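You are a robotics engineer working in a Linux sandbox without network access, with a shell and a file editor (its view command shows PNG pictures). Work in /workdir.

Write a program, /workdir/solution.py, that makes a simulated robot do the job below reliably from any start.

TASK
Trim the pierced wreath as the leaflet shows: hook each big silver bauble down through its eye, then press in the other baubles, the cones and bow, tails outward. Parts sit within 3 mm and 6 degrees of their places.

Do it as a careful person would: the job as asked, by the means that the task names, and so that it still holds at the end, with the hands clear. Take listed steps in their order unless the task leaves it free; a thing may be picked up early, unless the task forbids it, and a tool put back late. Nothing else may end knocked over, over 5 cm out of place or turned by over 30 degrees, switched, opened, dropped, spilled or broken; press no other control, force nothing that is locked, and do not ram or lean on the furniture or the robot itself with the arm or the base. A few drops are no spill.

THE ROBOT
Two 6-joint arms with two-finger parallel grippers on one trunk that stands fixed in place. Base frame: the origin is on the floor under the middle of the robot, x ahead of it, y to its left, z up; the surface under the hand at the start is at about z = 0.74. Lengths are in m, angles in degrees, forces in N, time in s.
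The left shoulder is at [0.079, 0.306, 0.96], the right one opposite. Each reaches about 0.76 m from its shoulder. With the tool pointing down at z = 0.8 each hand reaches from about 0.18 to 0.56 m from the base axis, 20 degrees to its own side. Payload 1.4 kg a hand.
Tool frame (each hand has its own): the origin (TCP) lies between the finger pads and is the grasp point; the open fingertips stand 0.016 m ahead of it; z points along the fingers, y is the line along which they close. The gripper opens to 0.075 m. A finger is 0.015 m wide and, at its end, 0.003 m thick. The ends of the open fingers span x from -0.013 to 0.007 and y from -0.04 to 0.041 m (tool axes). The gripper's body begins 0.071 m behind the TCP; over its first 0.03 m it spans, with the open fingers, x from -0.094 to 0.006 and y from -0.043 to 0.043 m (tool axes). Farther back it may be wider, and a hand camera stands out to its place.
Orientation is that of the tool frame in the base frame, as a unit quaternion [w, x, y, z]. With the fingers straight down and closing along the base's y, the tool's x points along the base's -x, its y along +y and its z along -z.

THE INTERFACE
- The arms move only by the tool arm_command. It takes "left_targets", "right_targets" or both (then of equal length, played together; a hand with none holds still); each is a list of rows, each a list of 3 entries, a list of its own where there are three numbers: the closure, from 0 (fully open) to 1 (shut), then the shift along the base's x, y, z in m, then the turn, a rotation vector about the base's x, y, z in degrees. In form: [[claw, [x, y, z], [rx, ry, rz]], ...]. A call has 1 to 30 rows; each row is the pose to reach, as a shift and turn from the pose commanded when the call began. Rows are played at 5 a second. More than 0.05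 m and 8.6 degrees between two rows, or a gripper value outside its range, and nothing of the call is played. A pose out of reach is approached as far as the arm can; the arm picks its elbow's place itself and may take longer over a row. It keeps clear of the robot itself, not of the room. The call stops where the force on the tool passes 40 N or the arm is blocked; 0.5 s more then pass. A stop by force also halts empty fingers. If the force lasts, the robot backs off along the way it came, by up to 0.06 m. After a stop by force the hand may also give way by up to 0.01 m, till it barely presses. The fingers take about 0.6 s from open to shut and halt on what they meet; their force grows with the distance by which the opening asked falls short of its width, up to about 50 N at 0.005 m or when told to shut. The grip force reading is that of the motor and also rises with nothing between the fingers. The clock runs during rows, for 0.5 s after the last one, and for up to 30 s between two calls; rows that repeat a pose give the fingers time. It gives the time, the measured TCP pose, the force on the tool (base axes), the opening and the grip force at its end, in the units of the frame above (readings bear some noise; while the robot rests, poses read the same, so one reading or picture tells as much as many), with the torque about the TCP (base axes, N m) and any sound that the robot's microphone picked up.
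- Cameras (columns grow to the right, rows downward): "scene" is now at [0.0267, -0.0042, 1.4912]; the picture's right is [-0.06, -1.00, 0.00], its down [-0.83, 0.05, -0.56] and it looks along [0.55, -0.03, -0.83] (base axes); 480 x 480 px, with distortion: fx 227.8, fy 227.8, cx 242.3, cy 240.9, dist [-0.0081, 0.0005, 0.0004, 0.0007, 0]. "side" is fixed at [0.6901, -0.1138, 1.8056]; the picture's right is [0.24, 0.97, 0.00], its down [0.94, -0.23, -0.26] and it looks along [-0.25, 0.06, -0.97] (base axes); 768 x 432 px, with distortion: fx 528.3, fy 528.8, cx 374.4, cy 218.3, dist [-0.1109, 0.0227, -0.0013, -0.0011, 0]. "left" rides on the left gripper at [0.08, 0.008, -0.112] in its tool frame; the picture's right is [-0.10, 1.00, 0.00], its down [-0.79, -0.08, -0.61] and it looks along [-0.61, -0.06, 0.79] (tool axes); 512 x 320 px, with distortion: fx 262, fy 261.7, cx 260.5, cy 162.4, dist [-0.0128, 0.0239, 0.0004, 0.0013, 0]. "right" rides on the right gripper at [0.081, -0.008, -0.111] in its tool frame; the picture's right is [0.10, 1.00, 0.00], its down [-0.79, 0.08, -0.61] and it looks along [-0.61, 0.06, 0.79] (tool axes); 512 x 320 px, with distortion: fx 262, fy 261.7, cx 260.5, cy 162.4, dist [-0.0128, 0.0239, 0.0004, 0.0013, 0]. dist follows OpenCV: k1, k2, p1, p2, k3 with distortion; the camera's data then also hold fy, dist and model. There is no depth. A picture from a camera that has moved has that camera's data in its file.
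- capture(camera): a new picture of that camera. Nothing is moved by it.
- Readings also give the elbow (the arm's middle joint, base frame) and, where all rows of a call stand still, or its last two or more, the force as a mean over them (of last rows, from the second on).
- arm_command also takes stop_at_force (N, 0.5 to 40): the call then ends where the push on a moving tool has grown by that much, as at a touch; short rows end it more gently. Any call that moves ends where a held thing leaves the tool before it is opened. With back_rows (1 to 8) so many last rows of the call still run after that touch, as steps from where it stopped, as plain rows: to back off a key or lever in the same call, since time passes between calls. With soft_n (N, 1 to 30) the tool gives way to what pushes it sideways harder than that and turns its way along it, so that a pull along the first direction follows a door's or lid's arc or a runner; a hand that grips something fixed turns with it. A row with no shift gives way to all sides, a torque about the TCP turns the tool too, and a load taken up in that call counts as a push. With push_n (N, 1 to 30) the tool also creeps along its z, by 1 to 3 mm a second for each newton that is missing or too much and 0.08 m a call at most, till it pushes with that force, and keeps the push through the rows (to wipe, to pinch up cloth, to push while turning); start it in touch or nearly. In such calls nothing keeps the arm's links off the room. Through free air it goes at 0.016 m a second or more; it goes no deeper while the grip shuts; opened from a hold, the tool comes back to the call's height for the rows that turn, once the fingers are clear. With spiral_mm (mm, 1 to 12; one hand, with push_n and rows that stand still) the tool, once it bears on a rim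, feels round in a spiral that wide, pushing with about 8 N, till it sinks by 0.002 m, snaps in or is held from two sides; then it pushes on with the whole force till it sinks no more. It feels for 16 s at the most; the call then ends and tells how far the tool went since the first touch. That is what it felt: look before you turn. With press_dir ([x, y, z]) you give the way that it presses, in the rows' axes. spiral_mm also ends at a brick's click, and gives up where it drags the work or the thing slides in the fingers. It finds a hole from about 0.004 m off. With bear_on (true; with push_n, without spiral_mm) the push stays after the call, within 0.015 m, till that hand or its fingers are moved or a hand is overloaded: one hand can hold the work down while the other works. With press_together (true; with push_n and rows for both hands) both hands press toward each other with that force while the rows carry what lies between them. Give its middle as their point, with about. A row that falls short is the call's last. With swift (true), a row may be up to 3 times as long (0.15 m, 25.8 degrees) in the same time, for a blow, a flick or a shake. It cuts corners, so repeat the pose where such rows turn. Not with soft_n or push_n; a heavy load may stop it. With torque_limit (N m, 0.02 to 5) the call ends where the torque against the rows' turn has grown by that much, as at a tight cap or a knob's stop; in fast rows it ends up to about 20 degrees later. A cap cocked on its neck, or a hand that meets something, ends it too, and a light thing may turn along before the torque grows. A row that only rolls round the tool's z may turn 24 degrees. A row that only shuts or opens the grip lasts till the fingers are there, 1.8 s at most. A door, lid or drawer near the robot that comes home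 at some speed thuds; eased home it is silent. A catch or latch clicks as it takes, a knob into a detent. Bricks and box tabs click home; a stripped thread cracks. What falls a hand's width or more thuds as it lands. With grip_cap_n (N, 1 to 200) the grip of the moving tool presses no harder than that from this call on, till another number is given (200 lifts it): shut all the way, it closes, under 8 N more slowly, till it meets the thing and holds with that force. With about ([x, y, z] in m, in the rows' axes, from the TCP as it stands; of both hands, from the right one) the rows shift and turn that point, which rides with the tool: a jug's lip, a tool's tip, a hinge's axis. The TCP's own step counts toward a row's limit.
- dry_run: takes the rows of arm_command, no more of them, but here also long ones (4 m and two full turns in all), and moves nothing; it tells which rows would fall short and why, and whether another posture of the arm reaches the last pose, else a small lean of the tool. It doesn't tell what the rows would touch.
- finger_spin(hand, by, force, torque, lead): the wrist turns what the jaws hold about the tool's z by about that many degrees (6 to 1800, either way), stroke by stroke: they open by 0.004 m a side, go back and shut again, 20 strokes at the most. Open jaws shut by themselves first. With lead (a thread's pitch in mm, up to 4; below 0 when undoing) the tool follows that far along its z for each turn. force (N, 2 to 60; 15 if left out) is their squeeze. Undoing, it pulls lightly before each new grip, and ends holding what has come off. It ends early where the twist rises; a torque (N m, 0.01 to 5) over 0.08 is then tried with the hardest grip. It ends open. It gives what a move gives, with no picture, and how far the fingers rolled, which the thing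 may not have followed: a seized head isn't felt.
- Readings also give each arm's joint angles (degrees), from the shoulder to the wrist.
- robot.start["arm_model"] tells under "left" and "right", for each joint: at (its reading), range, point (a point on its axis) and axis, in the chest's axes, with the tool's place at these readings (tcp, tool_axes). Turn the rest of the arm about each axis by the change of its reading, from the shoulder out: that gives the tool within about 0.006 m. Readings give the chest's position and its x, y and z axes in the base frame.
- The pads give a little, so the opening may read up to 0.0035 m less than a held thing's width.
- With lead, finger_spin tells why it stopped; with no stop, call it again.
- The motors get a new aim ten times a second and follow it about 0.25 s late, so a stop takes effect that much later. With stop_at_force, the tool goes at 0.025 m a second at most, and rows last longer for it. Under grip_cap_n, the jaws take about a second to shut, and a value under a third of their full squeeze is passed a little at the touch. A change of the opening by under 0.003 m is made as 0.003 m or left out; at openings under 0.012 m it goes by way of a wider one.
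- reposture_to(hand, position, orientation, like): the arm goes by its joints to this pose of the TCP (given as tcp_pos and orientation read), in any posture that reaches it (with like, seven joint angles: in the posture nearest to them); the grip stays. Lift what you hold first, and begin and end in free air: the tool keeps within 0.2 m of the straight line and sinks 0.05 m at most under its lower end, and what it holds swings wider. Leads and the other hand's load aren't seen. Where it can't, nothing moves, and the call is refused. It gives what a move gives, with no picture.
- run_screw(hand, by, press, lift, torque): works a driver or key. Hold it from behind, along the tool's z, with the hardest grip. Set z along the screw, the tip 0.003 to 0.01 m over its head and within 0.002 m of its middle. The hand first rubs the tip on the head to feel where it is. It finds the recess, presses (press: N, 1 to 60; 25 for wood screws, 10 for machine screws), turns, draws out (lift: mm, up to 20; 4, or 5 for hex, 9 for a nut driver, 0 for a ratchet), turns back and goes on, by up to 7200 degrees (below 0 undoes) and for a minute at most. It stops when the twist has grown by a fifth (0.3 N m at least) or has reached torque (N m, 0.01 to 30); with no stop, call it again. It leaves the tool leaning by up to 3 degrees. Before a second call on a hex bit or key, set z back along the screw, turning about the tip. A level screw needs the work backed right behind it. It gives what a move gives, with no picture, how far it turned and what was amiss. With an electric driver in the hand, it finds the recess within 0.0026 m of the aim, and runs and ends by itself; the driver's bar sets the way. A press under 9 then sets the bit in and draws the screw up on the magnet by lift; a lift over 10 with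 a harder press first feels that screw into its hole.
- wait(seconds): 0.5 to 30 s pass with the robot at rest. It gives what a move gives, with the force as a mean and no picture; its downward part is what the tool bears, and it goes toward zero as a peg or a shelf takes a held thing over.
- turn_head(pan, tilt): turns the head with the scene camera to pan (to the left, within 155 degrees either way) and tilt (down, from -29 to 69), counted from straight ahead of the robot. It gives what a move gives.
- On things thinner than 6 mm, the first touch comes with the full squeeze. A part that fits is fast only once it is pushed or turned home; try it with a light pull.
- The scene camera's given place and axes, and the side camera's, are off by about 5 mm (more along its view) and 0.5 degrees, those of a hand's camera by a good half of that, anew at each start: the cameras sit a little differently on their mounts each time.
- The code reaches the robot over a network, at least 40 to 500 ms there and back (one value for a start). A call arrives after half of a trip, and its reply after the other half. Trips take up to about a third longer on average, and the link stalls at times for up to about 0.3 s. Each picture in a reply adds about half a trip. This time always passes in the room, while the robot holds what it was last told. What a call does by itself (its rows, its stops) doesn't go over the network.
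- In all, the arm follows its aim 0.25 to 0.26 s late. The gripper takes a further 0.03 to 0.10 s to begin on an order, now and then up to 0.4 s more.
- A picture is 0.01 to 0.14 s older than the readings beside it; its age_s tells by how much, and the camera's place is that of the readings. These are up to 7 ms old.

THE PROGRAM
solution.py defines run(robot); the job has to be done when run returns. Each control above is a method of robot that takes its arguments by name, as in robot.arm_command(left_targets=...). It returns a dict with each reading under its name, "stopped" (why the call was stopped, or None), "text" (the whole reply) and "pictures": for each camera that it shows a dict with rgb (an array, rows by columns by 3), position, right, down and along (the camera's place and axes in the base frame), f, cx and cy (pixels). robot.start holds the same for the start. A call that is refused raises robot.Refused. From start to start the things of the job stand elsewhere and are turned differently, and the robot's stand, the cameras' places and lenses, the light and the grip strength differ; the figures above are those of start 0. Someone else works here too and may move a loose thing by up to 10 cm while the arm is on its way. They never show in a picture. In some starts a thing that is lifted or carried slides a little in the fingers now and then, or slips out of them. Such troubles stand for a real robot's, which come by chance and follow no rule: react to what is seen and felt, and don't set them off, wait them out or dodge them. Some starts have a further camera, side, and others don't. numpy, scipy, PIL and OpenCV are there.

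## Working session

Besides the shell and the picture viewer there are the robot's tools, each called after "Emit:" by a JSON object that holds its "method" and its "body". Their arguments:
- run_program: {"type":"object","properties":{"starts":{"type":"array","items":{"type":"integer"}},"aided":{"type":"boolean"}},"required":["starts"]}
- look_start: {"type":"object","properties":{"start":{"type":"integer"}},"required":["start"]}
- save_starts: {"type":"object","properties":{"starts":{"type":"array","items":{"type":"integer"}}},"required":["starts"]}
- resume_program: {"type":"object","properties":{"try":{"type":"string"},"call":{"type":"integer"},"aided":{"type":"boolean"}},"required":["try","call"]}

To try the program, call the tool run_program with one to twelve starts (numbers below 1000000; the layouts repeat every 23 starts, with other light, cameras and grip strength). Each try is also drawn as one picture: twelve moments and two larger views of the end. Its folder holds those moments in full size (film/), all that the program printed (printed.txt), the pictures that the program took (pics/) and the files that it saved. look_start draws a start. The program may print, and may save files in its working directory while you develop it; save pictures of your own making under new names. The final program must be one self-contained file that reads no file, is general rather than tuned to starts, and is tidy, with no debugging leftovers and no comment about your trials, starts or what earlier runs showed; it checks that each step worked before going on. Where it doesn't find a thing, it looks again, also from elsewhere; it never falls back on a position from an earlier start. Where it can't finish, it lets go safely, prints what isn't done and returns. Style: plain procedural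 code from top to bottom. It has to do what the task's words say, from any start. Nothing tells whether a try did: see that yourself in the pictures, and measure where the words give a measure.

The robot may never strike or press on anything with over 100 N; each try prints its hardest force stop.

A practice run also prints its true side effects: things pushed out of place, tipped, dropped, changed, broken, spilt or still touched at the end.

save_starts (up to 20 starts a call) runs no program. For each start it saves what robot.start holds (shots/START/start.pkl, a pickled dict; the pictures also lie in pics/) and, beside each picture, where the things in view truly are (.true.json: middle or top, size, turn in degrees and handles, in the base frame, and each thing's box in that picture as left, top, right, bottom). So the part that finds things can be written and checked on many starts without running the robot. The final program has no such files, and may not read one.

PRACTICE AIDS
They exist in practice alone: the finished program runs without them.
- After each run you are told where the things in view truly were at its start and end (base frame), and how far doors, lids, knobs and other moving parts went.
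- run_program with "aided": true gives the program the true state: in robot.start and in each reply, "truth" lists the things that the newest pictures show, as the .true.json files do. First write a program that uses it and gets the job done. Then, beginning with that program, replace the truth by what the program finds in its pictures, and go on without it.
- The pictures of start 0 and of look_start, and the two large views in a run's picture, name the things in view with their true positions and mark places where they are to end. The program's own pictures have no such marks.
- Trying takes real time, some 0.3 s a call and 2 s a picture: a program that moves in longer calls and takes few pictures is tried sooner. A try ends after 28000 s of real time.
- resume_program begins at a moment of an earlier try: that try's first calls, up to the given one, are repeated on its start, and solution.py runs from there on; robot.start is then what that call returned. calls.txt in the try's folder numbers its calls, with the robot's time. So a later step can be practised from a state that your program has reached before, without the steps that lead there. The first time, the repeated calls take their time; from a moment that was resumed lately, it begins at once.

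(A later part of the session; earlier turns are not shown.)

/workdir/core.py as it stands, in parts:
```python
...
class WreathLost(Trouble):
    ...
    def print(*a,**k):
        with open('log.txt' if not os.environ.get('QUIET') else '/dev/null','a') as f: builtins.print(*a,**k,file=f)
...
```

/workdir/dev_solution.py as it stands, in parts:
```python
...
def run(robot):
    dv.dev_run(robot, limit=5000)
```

View /workdir/v/a.png

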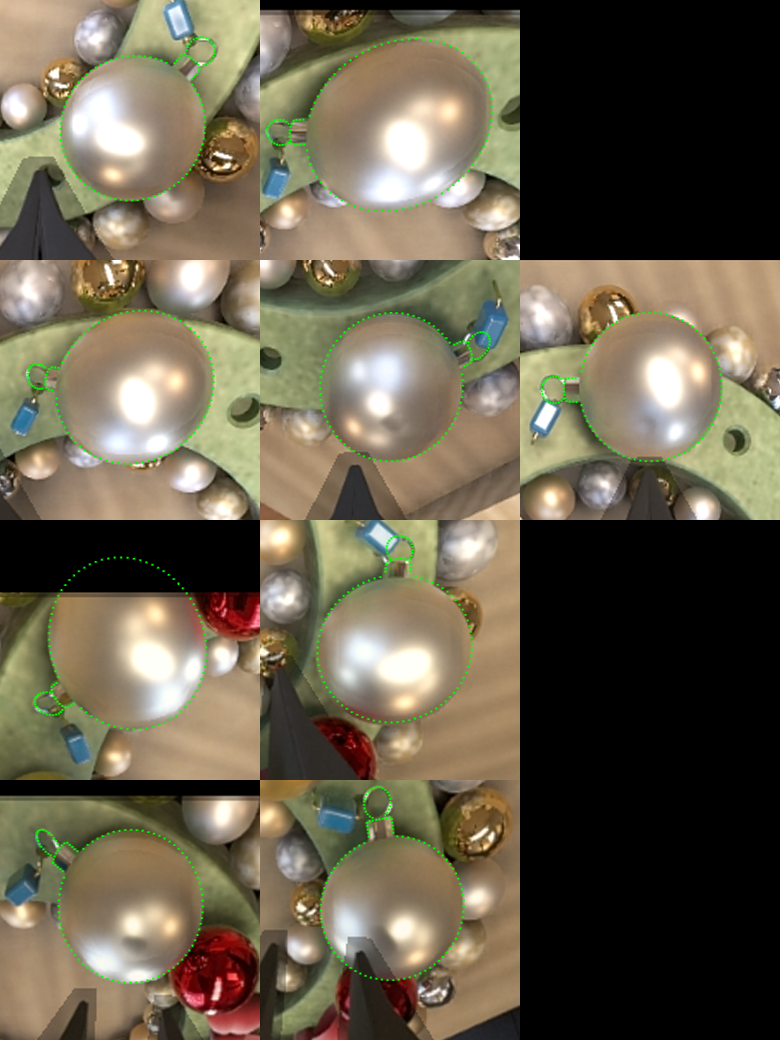

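```bash
cd /workdir && python3 - <<'E'
import subprocess,glob,re,numpy as np
for d in sorted(glob.glob('runs/055_start*')):
    L=subprocess.run(['python3','lg.py',d.split('/')[1]],capture_output=True,text=True).stdout.split('\n')
    i=0
    for i,l in enumerate(L):
        if l.startswith(' ready'):
            f=lambda l:[float(x) for x in re.search(r'\[(.*?)\]',l).group(1).split()]
            pre=[x for x in L[max(0,i-12):i] if x.startswith(' eye')][-1]
            seg=[]
            for x in L[i+1:i+45]:
                if x.startswith('S '): break
                seg.append(x)
            th=[x for x in seg if x.startswith(' through')]; su=[x for x in seg if x.startswith(' sunk')]; ey=[x for x in seg if x.startswith(' eye')]
            g=lambda x:'%s p%s l%s'%(f(x)[:2],*re.search(r'proof (\S+) lead (\S+)',x).groups())
            print(d[-2:],g(pre),'rdy',f(l)[:3],'thr',[f(x)[:3] for x in th],'st',re.search(r'stays (\S+)',su[0]).group(1) if su else '',g(ey[-1]) if ey else '',len(ey),[x for x in seg if x and x[0]!=' '])
E
```

```text
60 [0.0, -0.2] p30 l28 rdy [0.2, -0.3, 0.7] thr [[-0.7, -1.0, 2.6]] st 1.6 [-0.2, -0.9] p19 l16 2 []
60 [-0.0, -0.4] p20 l20 rdy [-0.4, -0.1, -0.5] thr [[2.7, -1.1, 2.5]] st -0.5 [-1.3, 0.7] p12 l4 4 []
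60 [0.5, 0.2] p19 l17 rdy [0.1, -0.4, 0.5] thr [[-1.6, -1.1, -0.6]] st 1.5 [-8.8, -1.1] p22 l17 3 ['the hook part does not go in']
60 [-1.3, -0.5] p26 l25 rdy [0.1, -0.3, -0.8] thr [[1.8, 0.3, 2.8]] st 0.4 [0.7, 0.6] p8 l5 3 []
61 [-0.1, -0.3] p17 l16 rdy [0.6, -0.3, -0.8] thr [[-1.8, -0.9, -0.9]] st -1.6 [-0.6, -0.9] p12 l18 4 []
61 [-0.4, -0.8] p13 l5 rdy [-0.2, 0.7, -0.1] thr [[-2.1, 1.7, -0.3]] st -1.3 [-0.7, -0.4] p11 l7 4 []
61 [1.5, -1.5] p26 l17 rdy [-0.0, 0.3, -0.7] thr [[0.9, -0.9, 0.5]] st 0.5 [1.5, -1.3] p11 l5 4 []
63 [-0.8, -0.7] p22 l26 rdy [-0.3, -0.1, -0.2] thr [[-1.4, -0.7, -0.8]] st 0.4 [-0.2, 0.7] p15 l16 2 []
63 [0.1, -0.8] p32 l27 rdy [-0.0, 0.4, 1.8] thr [[-0.3, 1.7, 0.6]] st -1.7 [-1.5, 2.0] p10 l4 4 []
63 [2.0, -0.4] p27 l26 rdy [0.3, -0.0, 0.6] thr [[1.2, 1.1, 0.5]] st 0.9 [2.4, -0.4] p23 l20 4 []
64 [0.2, -0.7] p20 l19 rdy [-0.4, 0.5, 1.1] thr [[-0.5, -1.6, 1.0]] st -0.1 [0.3, -1.0] p17 l16 1 []
64 [-0.2, -0.7] p21 l14 rdy [0.2, -0.3, 1.3] thr [[0.3, 0.7, 0.1]] st -2.8 [-0.7, -1.3] p9 l3 4 []
64 [5.3, -1.0] p9 l3 rdy [0.7, -0.2, 1.8] thr [[3.9, -0.7, 2.8]] st 1.2 [-2.2, 0.5] p11 l8 4 []
65 [-1.7, -0.8] p11 l12 rdy [1.1, 0.2, 1.1] thr [[-2.2, -1.2, -2.1], [1.9, 1.0, 1.3]] st -2.4 [-2.0, -2.7] p3 l0 4 []
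65 [-0.3, 0.0] p18 l16 rdy [-0.5, 0.0, -0.4] thr [[-1.2, 2.0, -0.9]] st 1.8 [-0.7, -0.4] p18 l19 4 []
65 [0.3, 0.7] p20 l18 rdy [-0.7, 0.2, -2.2] thr [[0.3, 0.6, -1.7]] st 0.8 [0.1, 0.7] p27 l19 3 []
66 [-1.6, -2.1] p14 l1 rdy [0.1, -0.2, 1.6] thr [[-1.2, -0.0, -1.4]] st 1 [0.2, 1.0] p21 l19 4 []
66 [-0.1, -0.3] p22 l11 rdy [-0.1, -0.4, -0.6] thr [[-0.6, 0.9, -0.6]] st -1.2 [-0.5, -0.4] p14 l12 4 []
66 [2.7, -0.6] p16 l15 rdy [-0.1, -0.2, 0.1] thr [[0.3, -0.3, 0.7]] st -0.4 [1.0, 0.2] p18 l15 3 []
67 [-1.1, -0.3] p15 l13 rdy [0.5, 0.5, 2.2] thr [[0.2, -0.2, -1.5]] st 1.9 [-1.3, -0.4] p13 l14 4 []
67 [0.0, -1.1] p21 l23 rdy [-0.8, -0.8, -2.9] thr [[0.0, -2.0, 0.8]] st -1.3 [0.1, -0.1] p8 l7 4 ['the right arm cannot go straight on']
67 [0.9, 0.5] p24 l27 rdy [-0.5, 0.7, -3.1] thr [[-0.4, -0.2, 0.5]] st 0.9 [0.2, -0.4] p22 l24 3 []
68 [1.0, -0.9] p36 l33 rdy [0.8, 0.2, 1.2] thr [[-1.8, -2.4, -3.4], [-1.4, -2.2, -1.7]] st 1.3 [1.0, -1.0] p19 l24 2 []
68 [-0.3, 1.0] p24 l25 rdy [-0.8, 0.1, -0.3] thr [[1.8, 0.1, 1.6]] st 1.5 [-0.1, 1.0] p26 l18 3 []
68 [1.4, 0.7] p10 l16 rdy [-0.3, -0.8, -0.0] thr [[1.0, 0.2, 0.3]] st 1.2 [0.3, -0.4] p18 l22 4 []
69 [0.5, 2.3] p20 l5 rdy [-0.3, -0.7, -1.0] thr [[1.8, 1.6, 4.0]] st -1.4 [-0.1, 1.4] p12 l8 4 []
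69 [-0.4, -1.1] p20 l15 rdy [-0.8, 0.8, -1.6] thr [[0.3, 0.1, 3.8]] st -2 [-0.3, -1.1] p12 l2 4 []
69 [0.2, -0.2] p17 l18 rdy [-0.2, 0.7, -1.5] thr [[1.8, 0.5, 1.9]] st 1.7 [-0.2, 0.4] p15 l14 3 []
70 [0.0, 0.1] p19 l17 rdy [1.0, -0.2, 2.6] thr [[0.5, -0.6, 3.1]] st 2 [-0.7, 1.1] p17 l16 2 []
70 [0.2, -0.6] p17 l10 rdy [-0.2, 0.2, -0.7] thr [[0.8, -1.0, 0.2]] st -1.1 [0.7, -1.2] p12 l7 4 []
70 [-1.6, 0.3] p31 l27 rdy [-0.5, -0.3, -0.3] thr [[-3.5, 1.1, -2.7], [-0.6, -0.5, 1.9]] st -0.2 [-1.9, -0.9] p16 l18 2 []
71 [-0.2, 0.8] p17 l16 rdy [0.3, -0.6, -0.0] thr [[0.8, -1.4, 1.7]] st 2 [-0.5, 0.4] p23 l14 4 []
71 [-0.5, 0.5] p20 l12 rdy [-0.0, -0.7, 0.7] thr [[-1.4, 1.3, -1.6]] st 2.2 [-0.9, 0.5] p14 l10 4 []
71 [-1.2, 0.2] p27 l15 rdy [0.8, -0.1, 3.2] thr [[1.9, -1.1, 0.3]] st -1.7 [-0.8, 0.8] p22 l19 3 []
73 [-1.3, -2.0] p18 l16 rdy [0.9, 0.0, 0.6] thr [[-2.5, -2.1, -1.1]] st -2.9 [-2.9, -5.0] p10 l2 4 []
73 [0.3, -1.0] p30 l24 rdy [-0.9, 0.2, -1.3] thr [[-0.8, 1.1, -1.1]] st 0.9 [0.5, -1.0] p29 l21 4 []
73 [-0.9, 0.5] p22 l25 rdy [-0.7, -0.4, -0.3] thr [[2.7, 1.5, 2.0]] st 1.4 [0.0, 1.3] p26 l23 4 []
```

```bash
cd /workdir && python3 lg.py 055_start64 | awk '/^S 5/{f=1} /^S 0/{f=0} /^S 6/{f=0} f' | grep -v "~eyed\|~red\|~gold\|~cone\|~hook+\| eye\|examine\| off \|before the\|late \|at grip" | cut -c1-125 | head -130
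```

```text
S 5 n 509 t 1083
 plan cost 8.1 edges 100507 legs [(L,19,22,1.5),(put,0,22,1.4),(R,19,2,1.0),(L,8,pass,1.5),(put,0,14,2.7)]
 closed on 19.4 n=526 gap 18.6 [snap]
   ~hook 600,347,744/-31/90>412,73,747/-126/88 n533
 above [0.6 -0.5 1.5 -0.3 -0.6 0.1] n=535 gap 18.6
   ~hook 412,73,747/-126/88>411,74,744/-126/87 n538
 sunk [0.4 -0.1 0.8 -0.2 -0.6 0.1] stays -0.9 n=538 gap 18.6
 bears [0.3 -0.1 0.5 -0.2 -0.5 0.1] n=539 gap 18.6
 left at [-0.2 0.2 -0.2 0.2 0.5 -0.1]
   ~hook 411,74,744/-126/87>411,74,744/-130/90 n541
S 5 n 544 t 1148
 plan cost 5 edges 30429 legs [(R,19,1,1.0),(L,8,pass,1.4),(put,0,12,2.5)]
 slid [-0.8 -2 -2.4]
   ~hook 411,74,744/-130/90>419,82,744/-108/90 n569
   ~hook 419,82,744/-108/90>418,78,747/-129/92 n573
 closed on 19.4 n=573 gap 0
   ~hook 418,78,747/-129/92>417,82,744/-106/90 n575
the hook part was not gripped as planned
S 5 n 578 t 1215
 plan cost 5.3 edges 121285 legs [(R,19,15,1.2),(L,8,pass,1.5),(put,0,5,2.6)]
   ~hook 417,82,744/-106/90>417,83,744/-97/83 n595
 closed on 19.4 n=595 gap 18.2
   ~hook 417,83,744/-97/83>396,110,744/15/90 n596
the right arm stopped: stopped in row 10 (right hand): the held thing left the tool; the commanded pose is now the measured o
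S 5 n 605 t 1273
 plan cost 6 edges 116212 legs [(R,19,19,1.7),(L,8,pass,1.6),(put,0,34,2.7)]
 slid [-2.2 -2.3 -3.2]
   ~hook 396,110,744/15/90>394,108,744/20/90 n622
 slid [2.2 1.6 -0.3]
   ~hook 394,108,744/20/90>395,102,746/51/87 n634
 closed on 19.4 n=634 gap 0
   ~hook 395,102,746/51/87>396,103,744/52/90 n636
the hook part was not gripped as planned
S 5 n 639 t 1339
 plan cost 7.1 edges 119829 legs [(L,19,9,1.1),(put,0,9,1.1),(R,19,9,1.1),(L,8,pass,1.4),(put,0,14,2.5)]
 strokes left 1000 553 164 best 0.008
 strokes right 1000 548 171 best 0.008
 stroke right gain 0.008 0.009 tilt 23 [27.7 -11.5 0] to [11.3 -7.9 -25.6 11.7 -8.5 -23.2 10.8 -7.3 -24.2] grip cost 1 [1 1 1
   ~hook 396,103,744/52/90>410,93,744/47/90 n655
 raked [-3.3 0.7 0.9] n=655 gap 0
S 5 n 658 t 1388
 plan cost 6.3 edges 113853 legs [(R,19,15,2.2),(L,8,pass,1.6),(put,0,15,2.6)]
   ~hook 410,93,744/47/90>410,90,744/59/82 n680
 closed on 19.4 n=680 gap 18.2
   ~hook 410,90,744/59/82>414,72,837/-105/41 n682
 to pass [1.4 0.1 -3.7 0.9 9.1 -0.3] [64 10 0] [71 14 0] proof 2 T414,72,837/-105/40
 closed on 7.9 n=689 gap 7
   ~hook 414,72,837/-105/41>415,71,838/-104/40 n690
S 5 n 694 t 1461
 plan cost 3 edges 26724 legs [(put,0,15,3.1)]
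   ~hook 415,71,838/-104/40>532,119,805/-59/3 n696
 in hand [0 0.1 0 0.4 -3.4 0.5] [0 28 3] [2 33 5] proof 30 doubt [0.5 1.1] T410,-19,770/-88/0
   ~hook 532,119,805/-59/3>531,120,804/-59/3 n701
   ~hook 531,120,804/-59/3>531,119,804/-59/1 n710
 ready [0.7 -0.2 1.8 -0.1 -0 0.2] n=710 gap 7
   ~hook 531,119,804/-59/1>528,119,792/-58/2 n711
 through [3.9 -0.7 2.8 -0.1 -0.8 -0.2] n=711 gap 7
   ~hook 528,119,792/-58/2>532,118,792/-58/1 n712
 above [1.2 0.2 2.9 0 -0.4 -0.1] n=712 gap 7
   ~hook 532,118,792/-58/1>532,118,790/-58/1 n713
 sunk [-0.5 0.7 1.8 0.2 -0 -0.1] stays 1.2 n=715 gap 7
   ~hook 532,118,790/-58/1>532,119,788/-58/1 n719
   ~hook 532,119,788/-58/1>532,119,778/-58/1 n723
 bears 2 [-0.2 0.7 -7.8 0 -0.5 -0.1] n=724 gap 7
   ~hook 532,119,778/-58/1>532,119,769/-58/1 n725
 press 8 n=725 gap 7 [snap]
   ~wreath 420,87,756/-89/0>419,86,757/-89/0 n726
   ~hook 532,119,769/-58/1>532,119,771/-58/1 n726
 left at [0 -0.1 1.3 0.2 0.9 0.1]
S 5 n 731 t 1539
 swung [-3.5 2.6 0 -0.4 0.3 29.7] [119 13 16] [146 17 18] sd 0.9 T532,119,770/-59/0
 swing by -30 of -30 left 0 cost 0.5 lean 10 [0.7 2.3]
   ~hook 532,119,771/-58/1>533,118,770/-63/1 n747
 swung [-1.4 1.5 -0 0.2 0.1 13.1] [9 4 0] [22 7 0] sd 4.2 T532,117,770/-62/1
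 swung [0.8 -0.8 0 0.3 0.1 -7.2] [6 6 0] [25 7 0] sd 4.4 T533,117,770/-64/0
   ~wreath 419,86,757/-89/0>419,84,756/-90/0 n752
   ~hook 410,-19,770/-88/0>409,-21,770/-88/0 n752
 swung [-0.2 0.3 0 0.2 0.1 2.2] [6 6 0] [22 7 0] sd 3.7 T534,115,770/-71/0
   ~hook 534,115,770/-74/1>531,116,770/-56/0 n756
S 5 n 758 t 1590
the wreath is not where it was
 wreath again [0.8 0.8] [419 82.6] [418.1 83.6]
S 5 n 770 t 1621
the hook part does not show in its place
 wreath again [0.9 0.8] [418.9 81.6] [419 82.6]
S 5 n 787 t 1669
 swung [-4.7 3.2 0 -0.3 -0.2 36] [76 6 8] [96 7 9] sd 1.1 T531,116,770/-54/0
 swing by -36 of -36 left 0 cost 0.5 lean 12 [0.5 0.9]
   ~hook 531,116,770/-56/0>533,115,770/-68/0 n804
 swung [-2.6 2.4 0 -0.4 -0.2 23.1] [18 5 0] [26 7 0] sd 2.4 T533,115,770/-68/0
 swung [-1.5 1.5 -0 -0.1 -0.1 13.8] [19 6 0] [27 7 0] sd 2.1 T534,114,770/-77/0
   ~hook 533,115,770/-68/0>535,114,770/-79/0 n808
 swung [-1.6 1.5 -0 -0.4 -0.1 16.2] [17 5 0] [26 7 0] sd 2.5 T534,115,770/-74/1
 swung [-0.6 0.4 -0.1 -0.1 0 7.2] [16 4 0] [25 7 0] sd 2.5 T535,113,770/-82/1
   ~hook 535,114,770/-79/0>535,112,770/-85/1 n818
 swung [-0.2 -0.1 -0.1 -0.2 -0 3.1] [11 4 0] [25 7 0] sd 2.5 T535,112,770/-85/1
 swung [-0.1 0.5 0.2 0.1 0.1 3.5] [12 2 0] [23 7 0] sd 2.9 T535,112,770/-82/1
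 swung [-0.1 0.2 0.1 -0.2 -0.1 3.9] [13 3 0] [23 7 0] sd 2.6 T535,112,770/-84/0
   ~hook 535,112,770/-85/1>531,114,770/-56/0 n830
S 5 n 831 t 1741
the wreath is not where it was
 wreath again [0.9 0.9] [418.1 80.6] [418.9 81.6]
S 5 n 847 t 1780
 swung [-4.3 3 0 -0.7 0.5 33.9] [82 10 19] [148 15 27] sd 1.1 T531,114,770/-56/0
 swing by -34 of -34 left 0 cost 0.5 lean 16 [0.9 2.5]
   ~hook 531,114,770/-56/0>535,112,770/-80/0 n860
 swung [-0.8 1.1 0.1 0.1 0.1 10.1] [21 4 0] [26 7 0] sd 2.5 T535,112,770/-80/0
 swung [-0.8 0.9 -0 -0.3 -0 8.2] [22 7 0] [27 7 0] sd 2.8 T535,112,770/-82/0
 swung [-0.3 0.4 0 0 0 4.2] [19 6 0] [24 7 0] sd 2.8 T535,112,770/-84/0
 swung [-0.3 0.4 0 -0.2 0 4.1] [20 6 0] [25 7 0] sd 2.9 T535,112,770/-84/0
 swung [-0.3 0.3 0 -0.2 0 3.5] [20 7 0] [25 7 0] sd 2.8 T535,112,770/-85/0
 swung [0.4 -0.6 0 0.1 -0 -3.3] [19 5 0] [25 7 0] sd 2.5 T536,111,770/-93/0
S 5 n 885 t 1847
 swung [0.2 -0.8 0.1 -0.1 0.3 -3.9] [86 13 10] [99 14 11] sd 1.2 T536,111,770/-93/0
 swing by 4 of 4 left -0.034 cost 0.1 lean 5 [0.9 1.1]
 swung [-1.3 1.8 -0 -0 -0.1 13.2] [26 0 0] [29 6 0] sd 2.4 T534,113,770/-77/0
S 5 n 908 t 1892
 swung [-1.5 1.5 0.2 0.1 0 13.3] [87 11 12] [137 14 12] sd 0.9 T534,113,770/-77/0
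 swing by -13 of -13 left 0 cost 0.4 lean 16 [0.6 1.7]
   ~hook 409,-21,770/-88/0>407,-22,770/-89/0 n927
 swung [-1.2 1.1 0 -0.3 0.2 11.8] [22 7 0] [27 7 0] sd 2.9 T534,113,770/-74/0
   ~hook 533,113,770/-70/1>533,112,770/-76/1 n935
 swung [-0.1 0.2 0 0.1 0 2] [10 2 0] [22 7 0] sd 4.6 T534,111,770/-79/0
 swung [0.5 -0.7 0 0.1 0 -5] [9 2 0] [24 7 0] sd 4.7 T534,111,770/-82/0
S 5 n 943 t 1958
 swung [-3.2 2.4 -0.1 -0.3 -0.1 26.9] [47 8 4] [93 14 9] sd 1.3 T532,113,770/-64/0
 swing by -27 of -27 left 0 cost 0.5 lean 15 [0.3 0.4]
 swung [-0.9 1 -0 -0.2 -0 9.2] [19 6 0] [28 7 0] sd 2.1 T534,111,770/-81/0
 swung [-0.6 0.5 -0 0.1 0.1 7.1] [22 5 0] [28 7 0] sd 2.3 T534,111,770/-81/0
 swung [-0.7 0.7 -0 -0.1 0.1 8.3] [19 6 0] [27 7 0] sd 2.3 T534,111,770/-80/0
```

```bash
cd /workdir && python3 - <<'E'
import subprocess,glob,re,numpy as np
for d in sorted(glob.glob('runs/055_start*')):
    L=subprocess.run(['python3','lg.py',d.split('/')[1]],capture_output=True,text=True).stdout.split('\n')
    out=[];pl=None
    for i,l in enumerate(L):
        if l.startswith('S '): pl=l.split()[1]
        if l.startswith(' swing by'):
            m=re.search(r'by (\S+) of (\S+) (\w)\w+ (\S+) cost (\S+) lean (\S+)',l).groups()
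            out.append('%s:%s%s%s/%s'%(pl,m[1],m[2],'o' if float(m[3]) else '',m[5]))
    print(d[-2:],' '.join(out))
E
python3 lg.py 055_start64 790 830 m | grep -v "~eyed\|~hook+\|examine" | cut -c1-120 | tail -32
```

```text
60 5:-76l/26 5:-7l/16 5:20lo/33
61 5:-44l/13 5:-27l/13
63 5:-46l/20
64 5:-30l/10 5:-36l/12 5:-34l/16 5:4lo/5 5:-13l/16 5:-27l/15 5:-23l/17 5:-7l/17 5:-6l/15 5:-6l/14 5:-4l/11 5:6lo/4 5:-11l/13 5:-24l/11 5:-9l/13 5:-8l/10 5:-4l/13
65 3:47r/12 3:5r/16 5:-92lo/36
66 5:-45l/16 5:7lo/5 5:-21l/19 5:-13l/11 5:13lo/4
67 5:-91r/42 5:-93ro/38
68 
69 5:-90lo/38 5:5l/58
70 5:-61l/20
71 5:-63r/13
73 5:-44l/16
```

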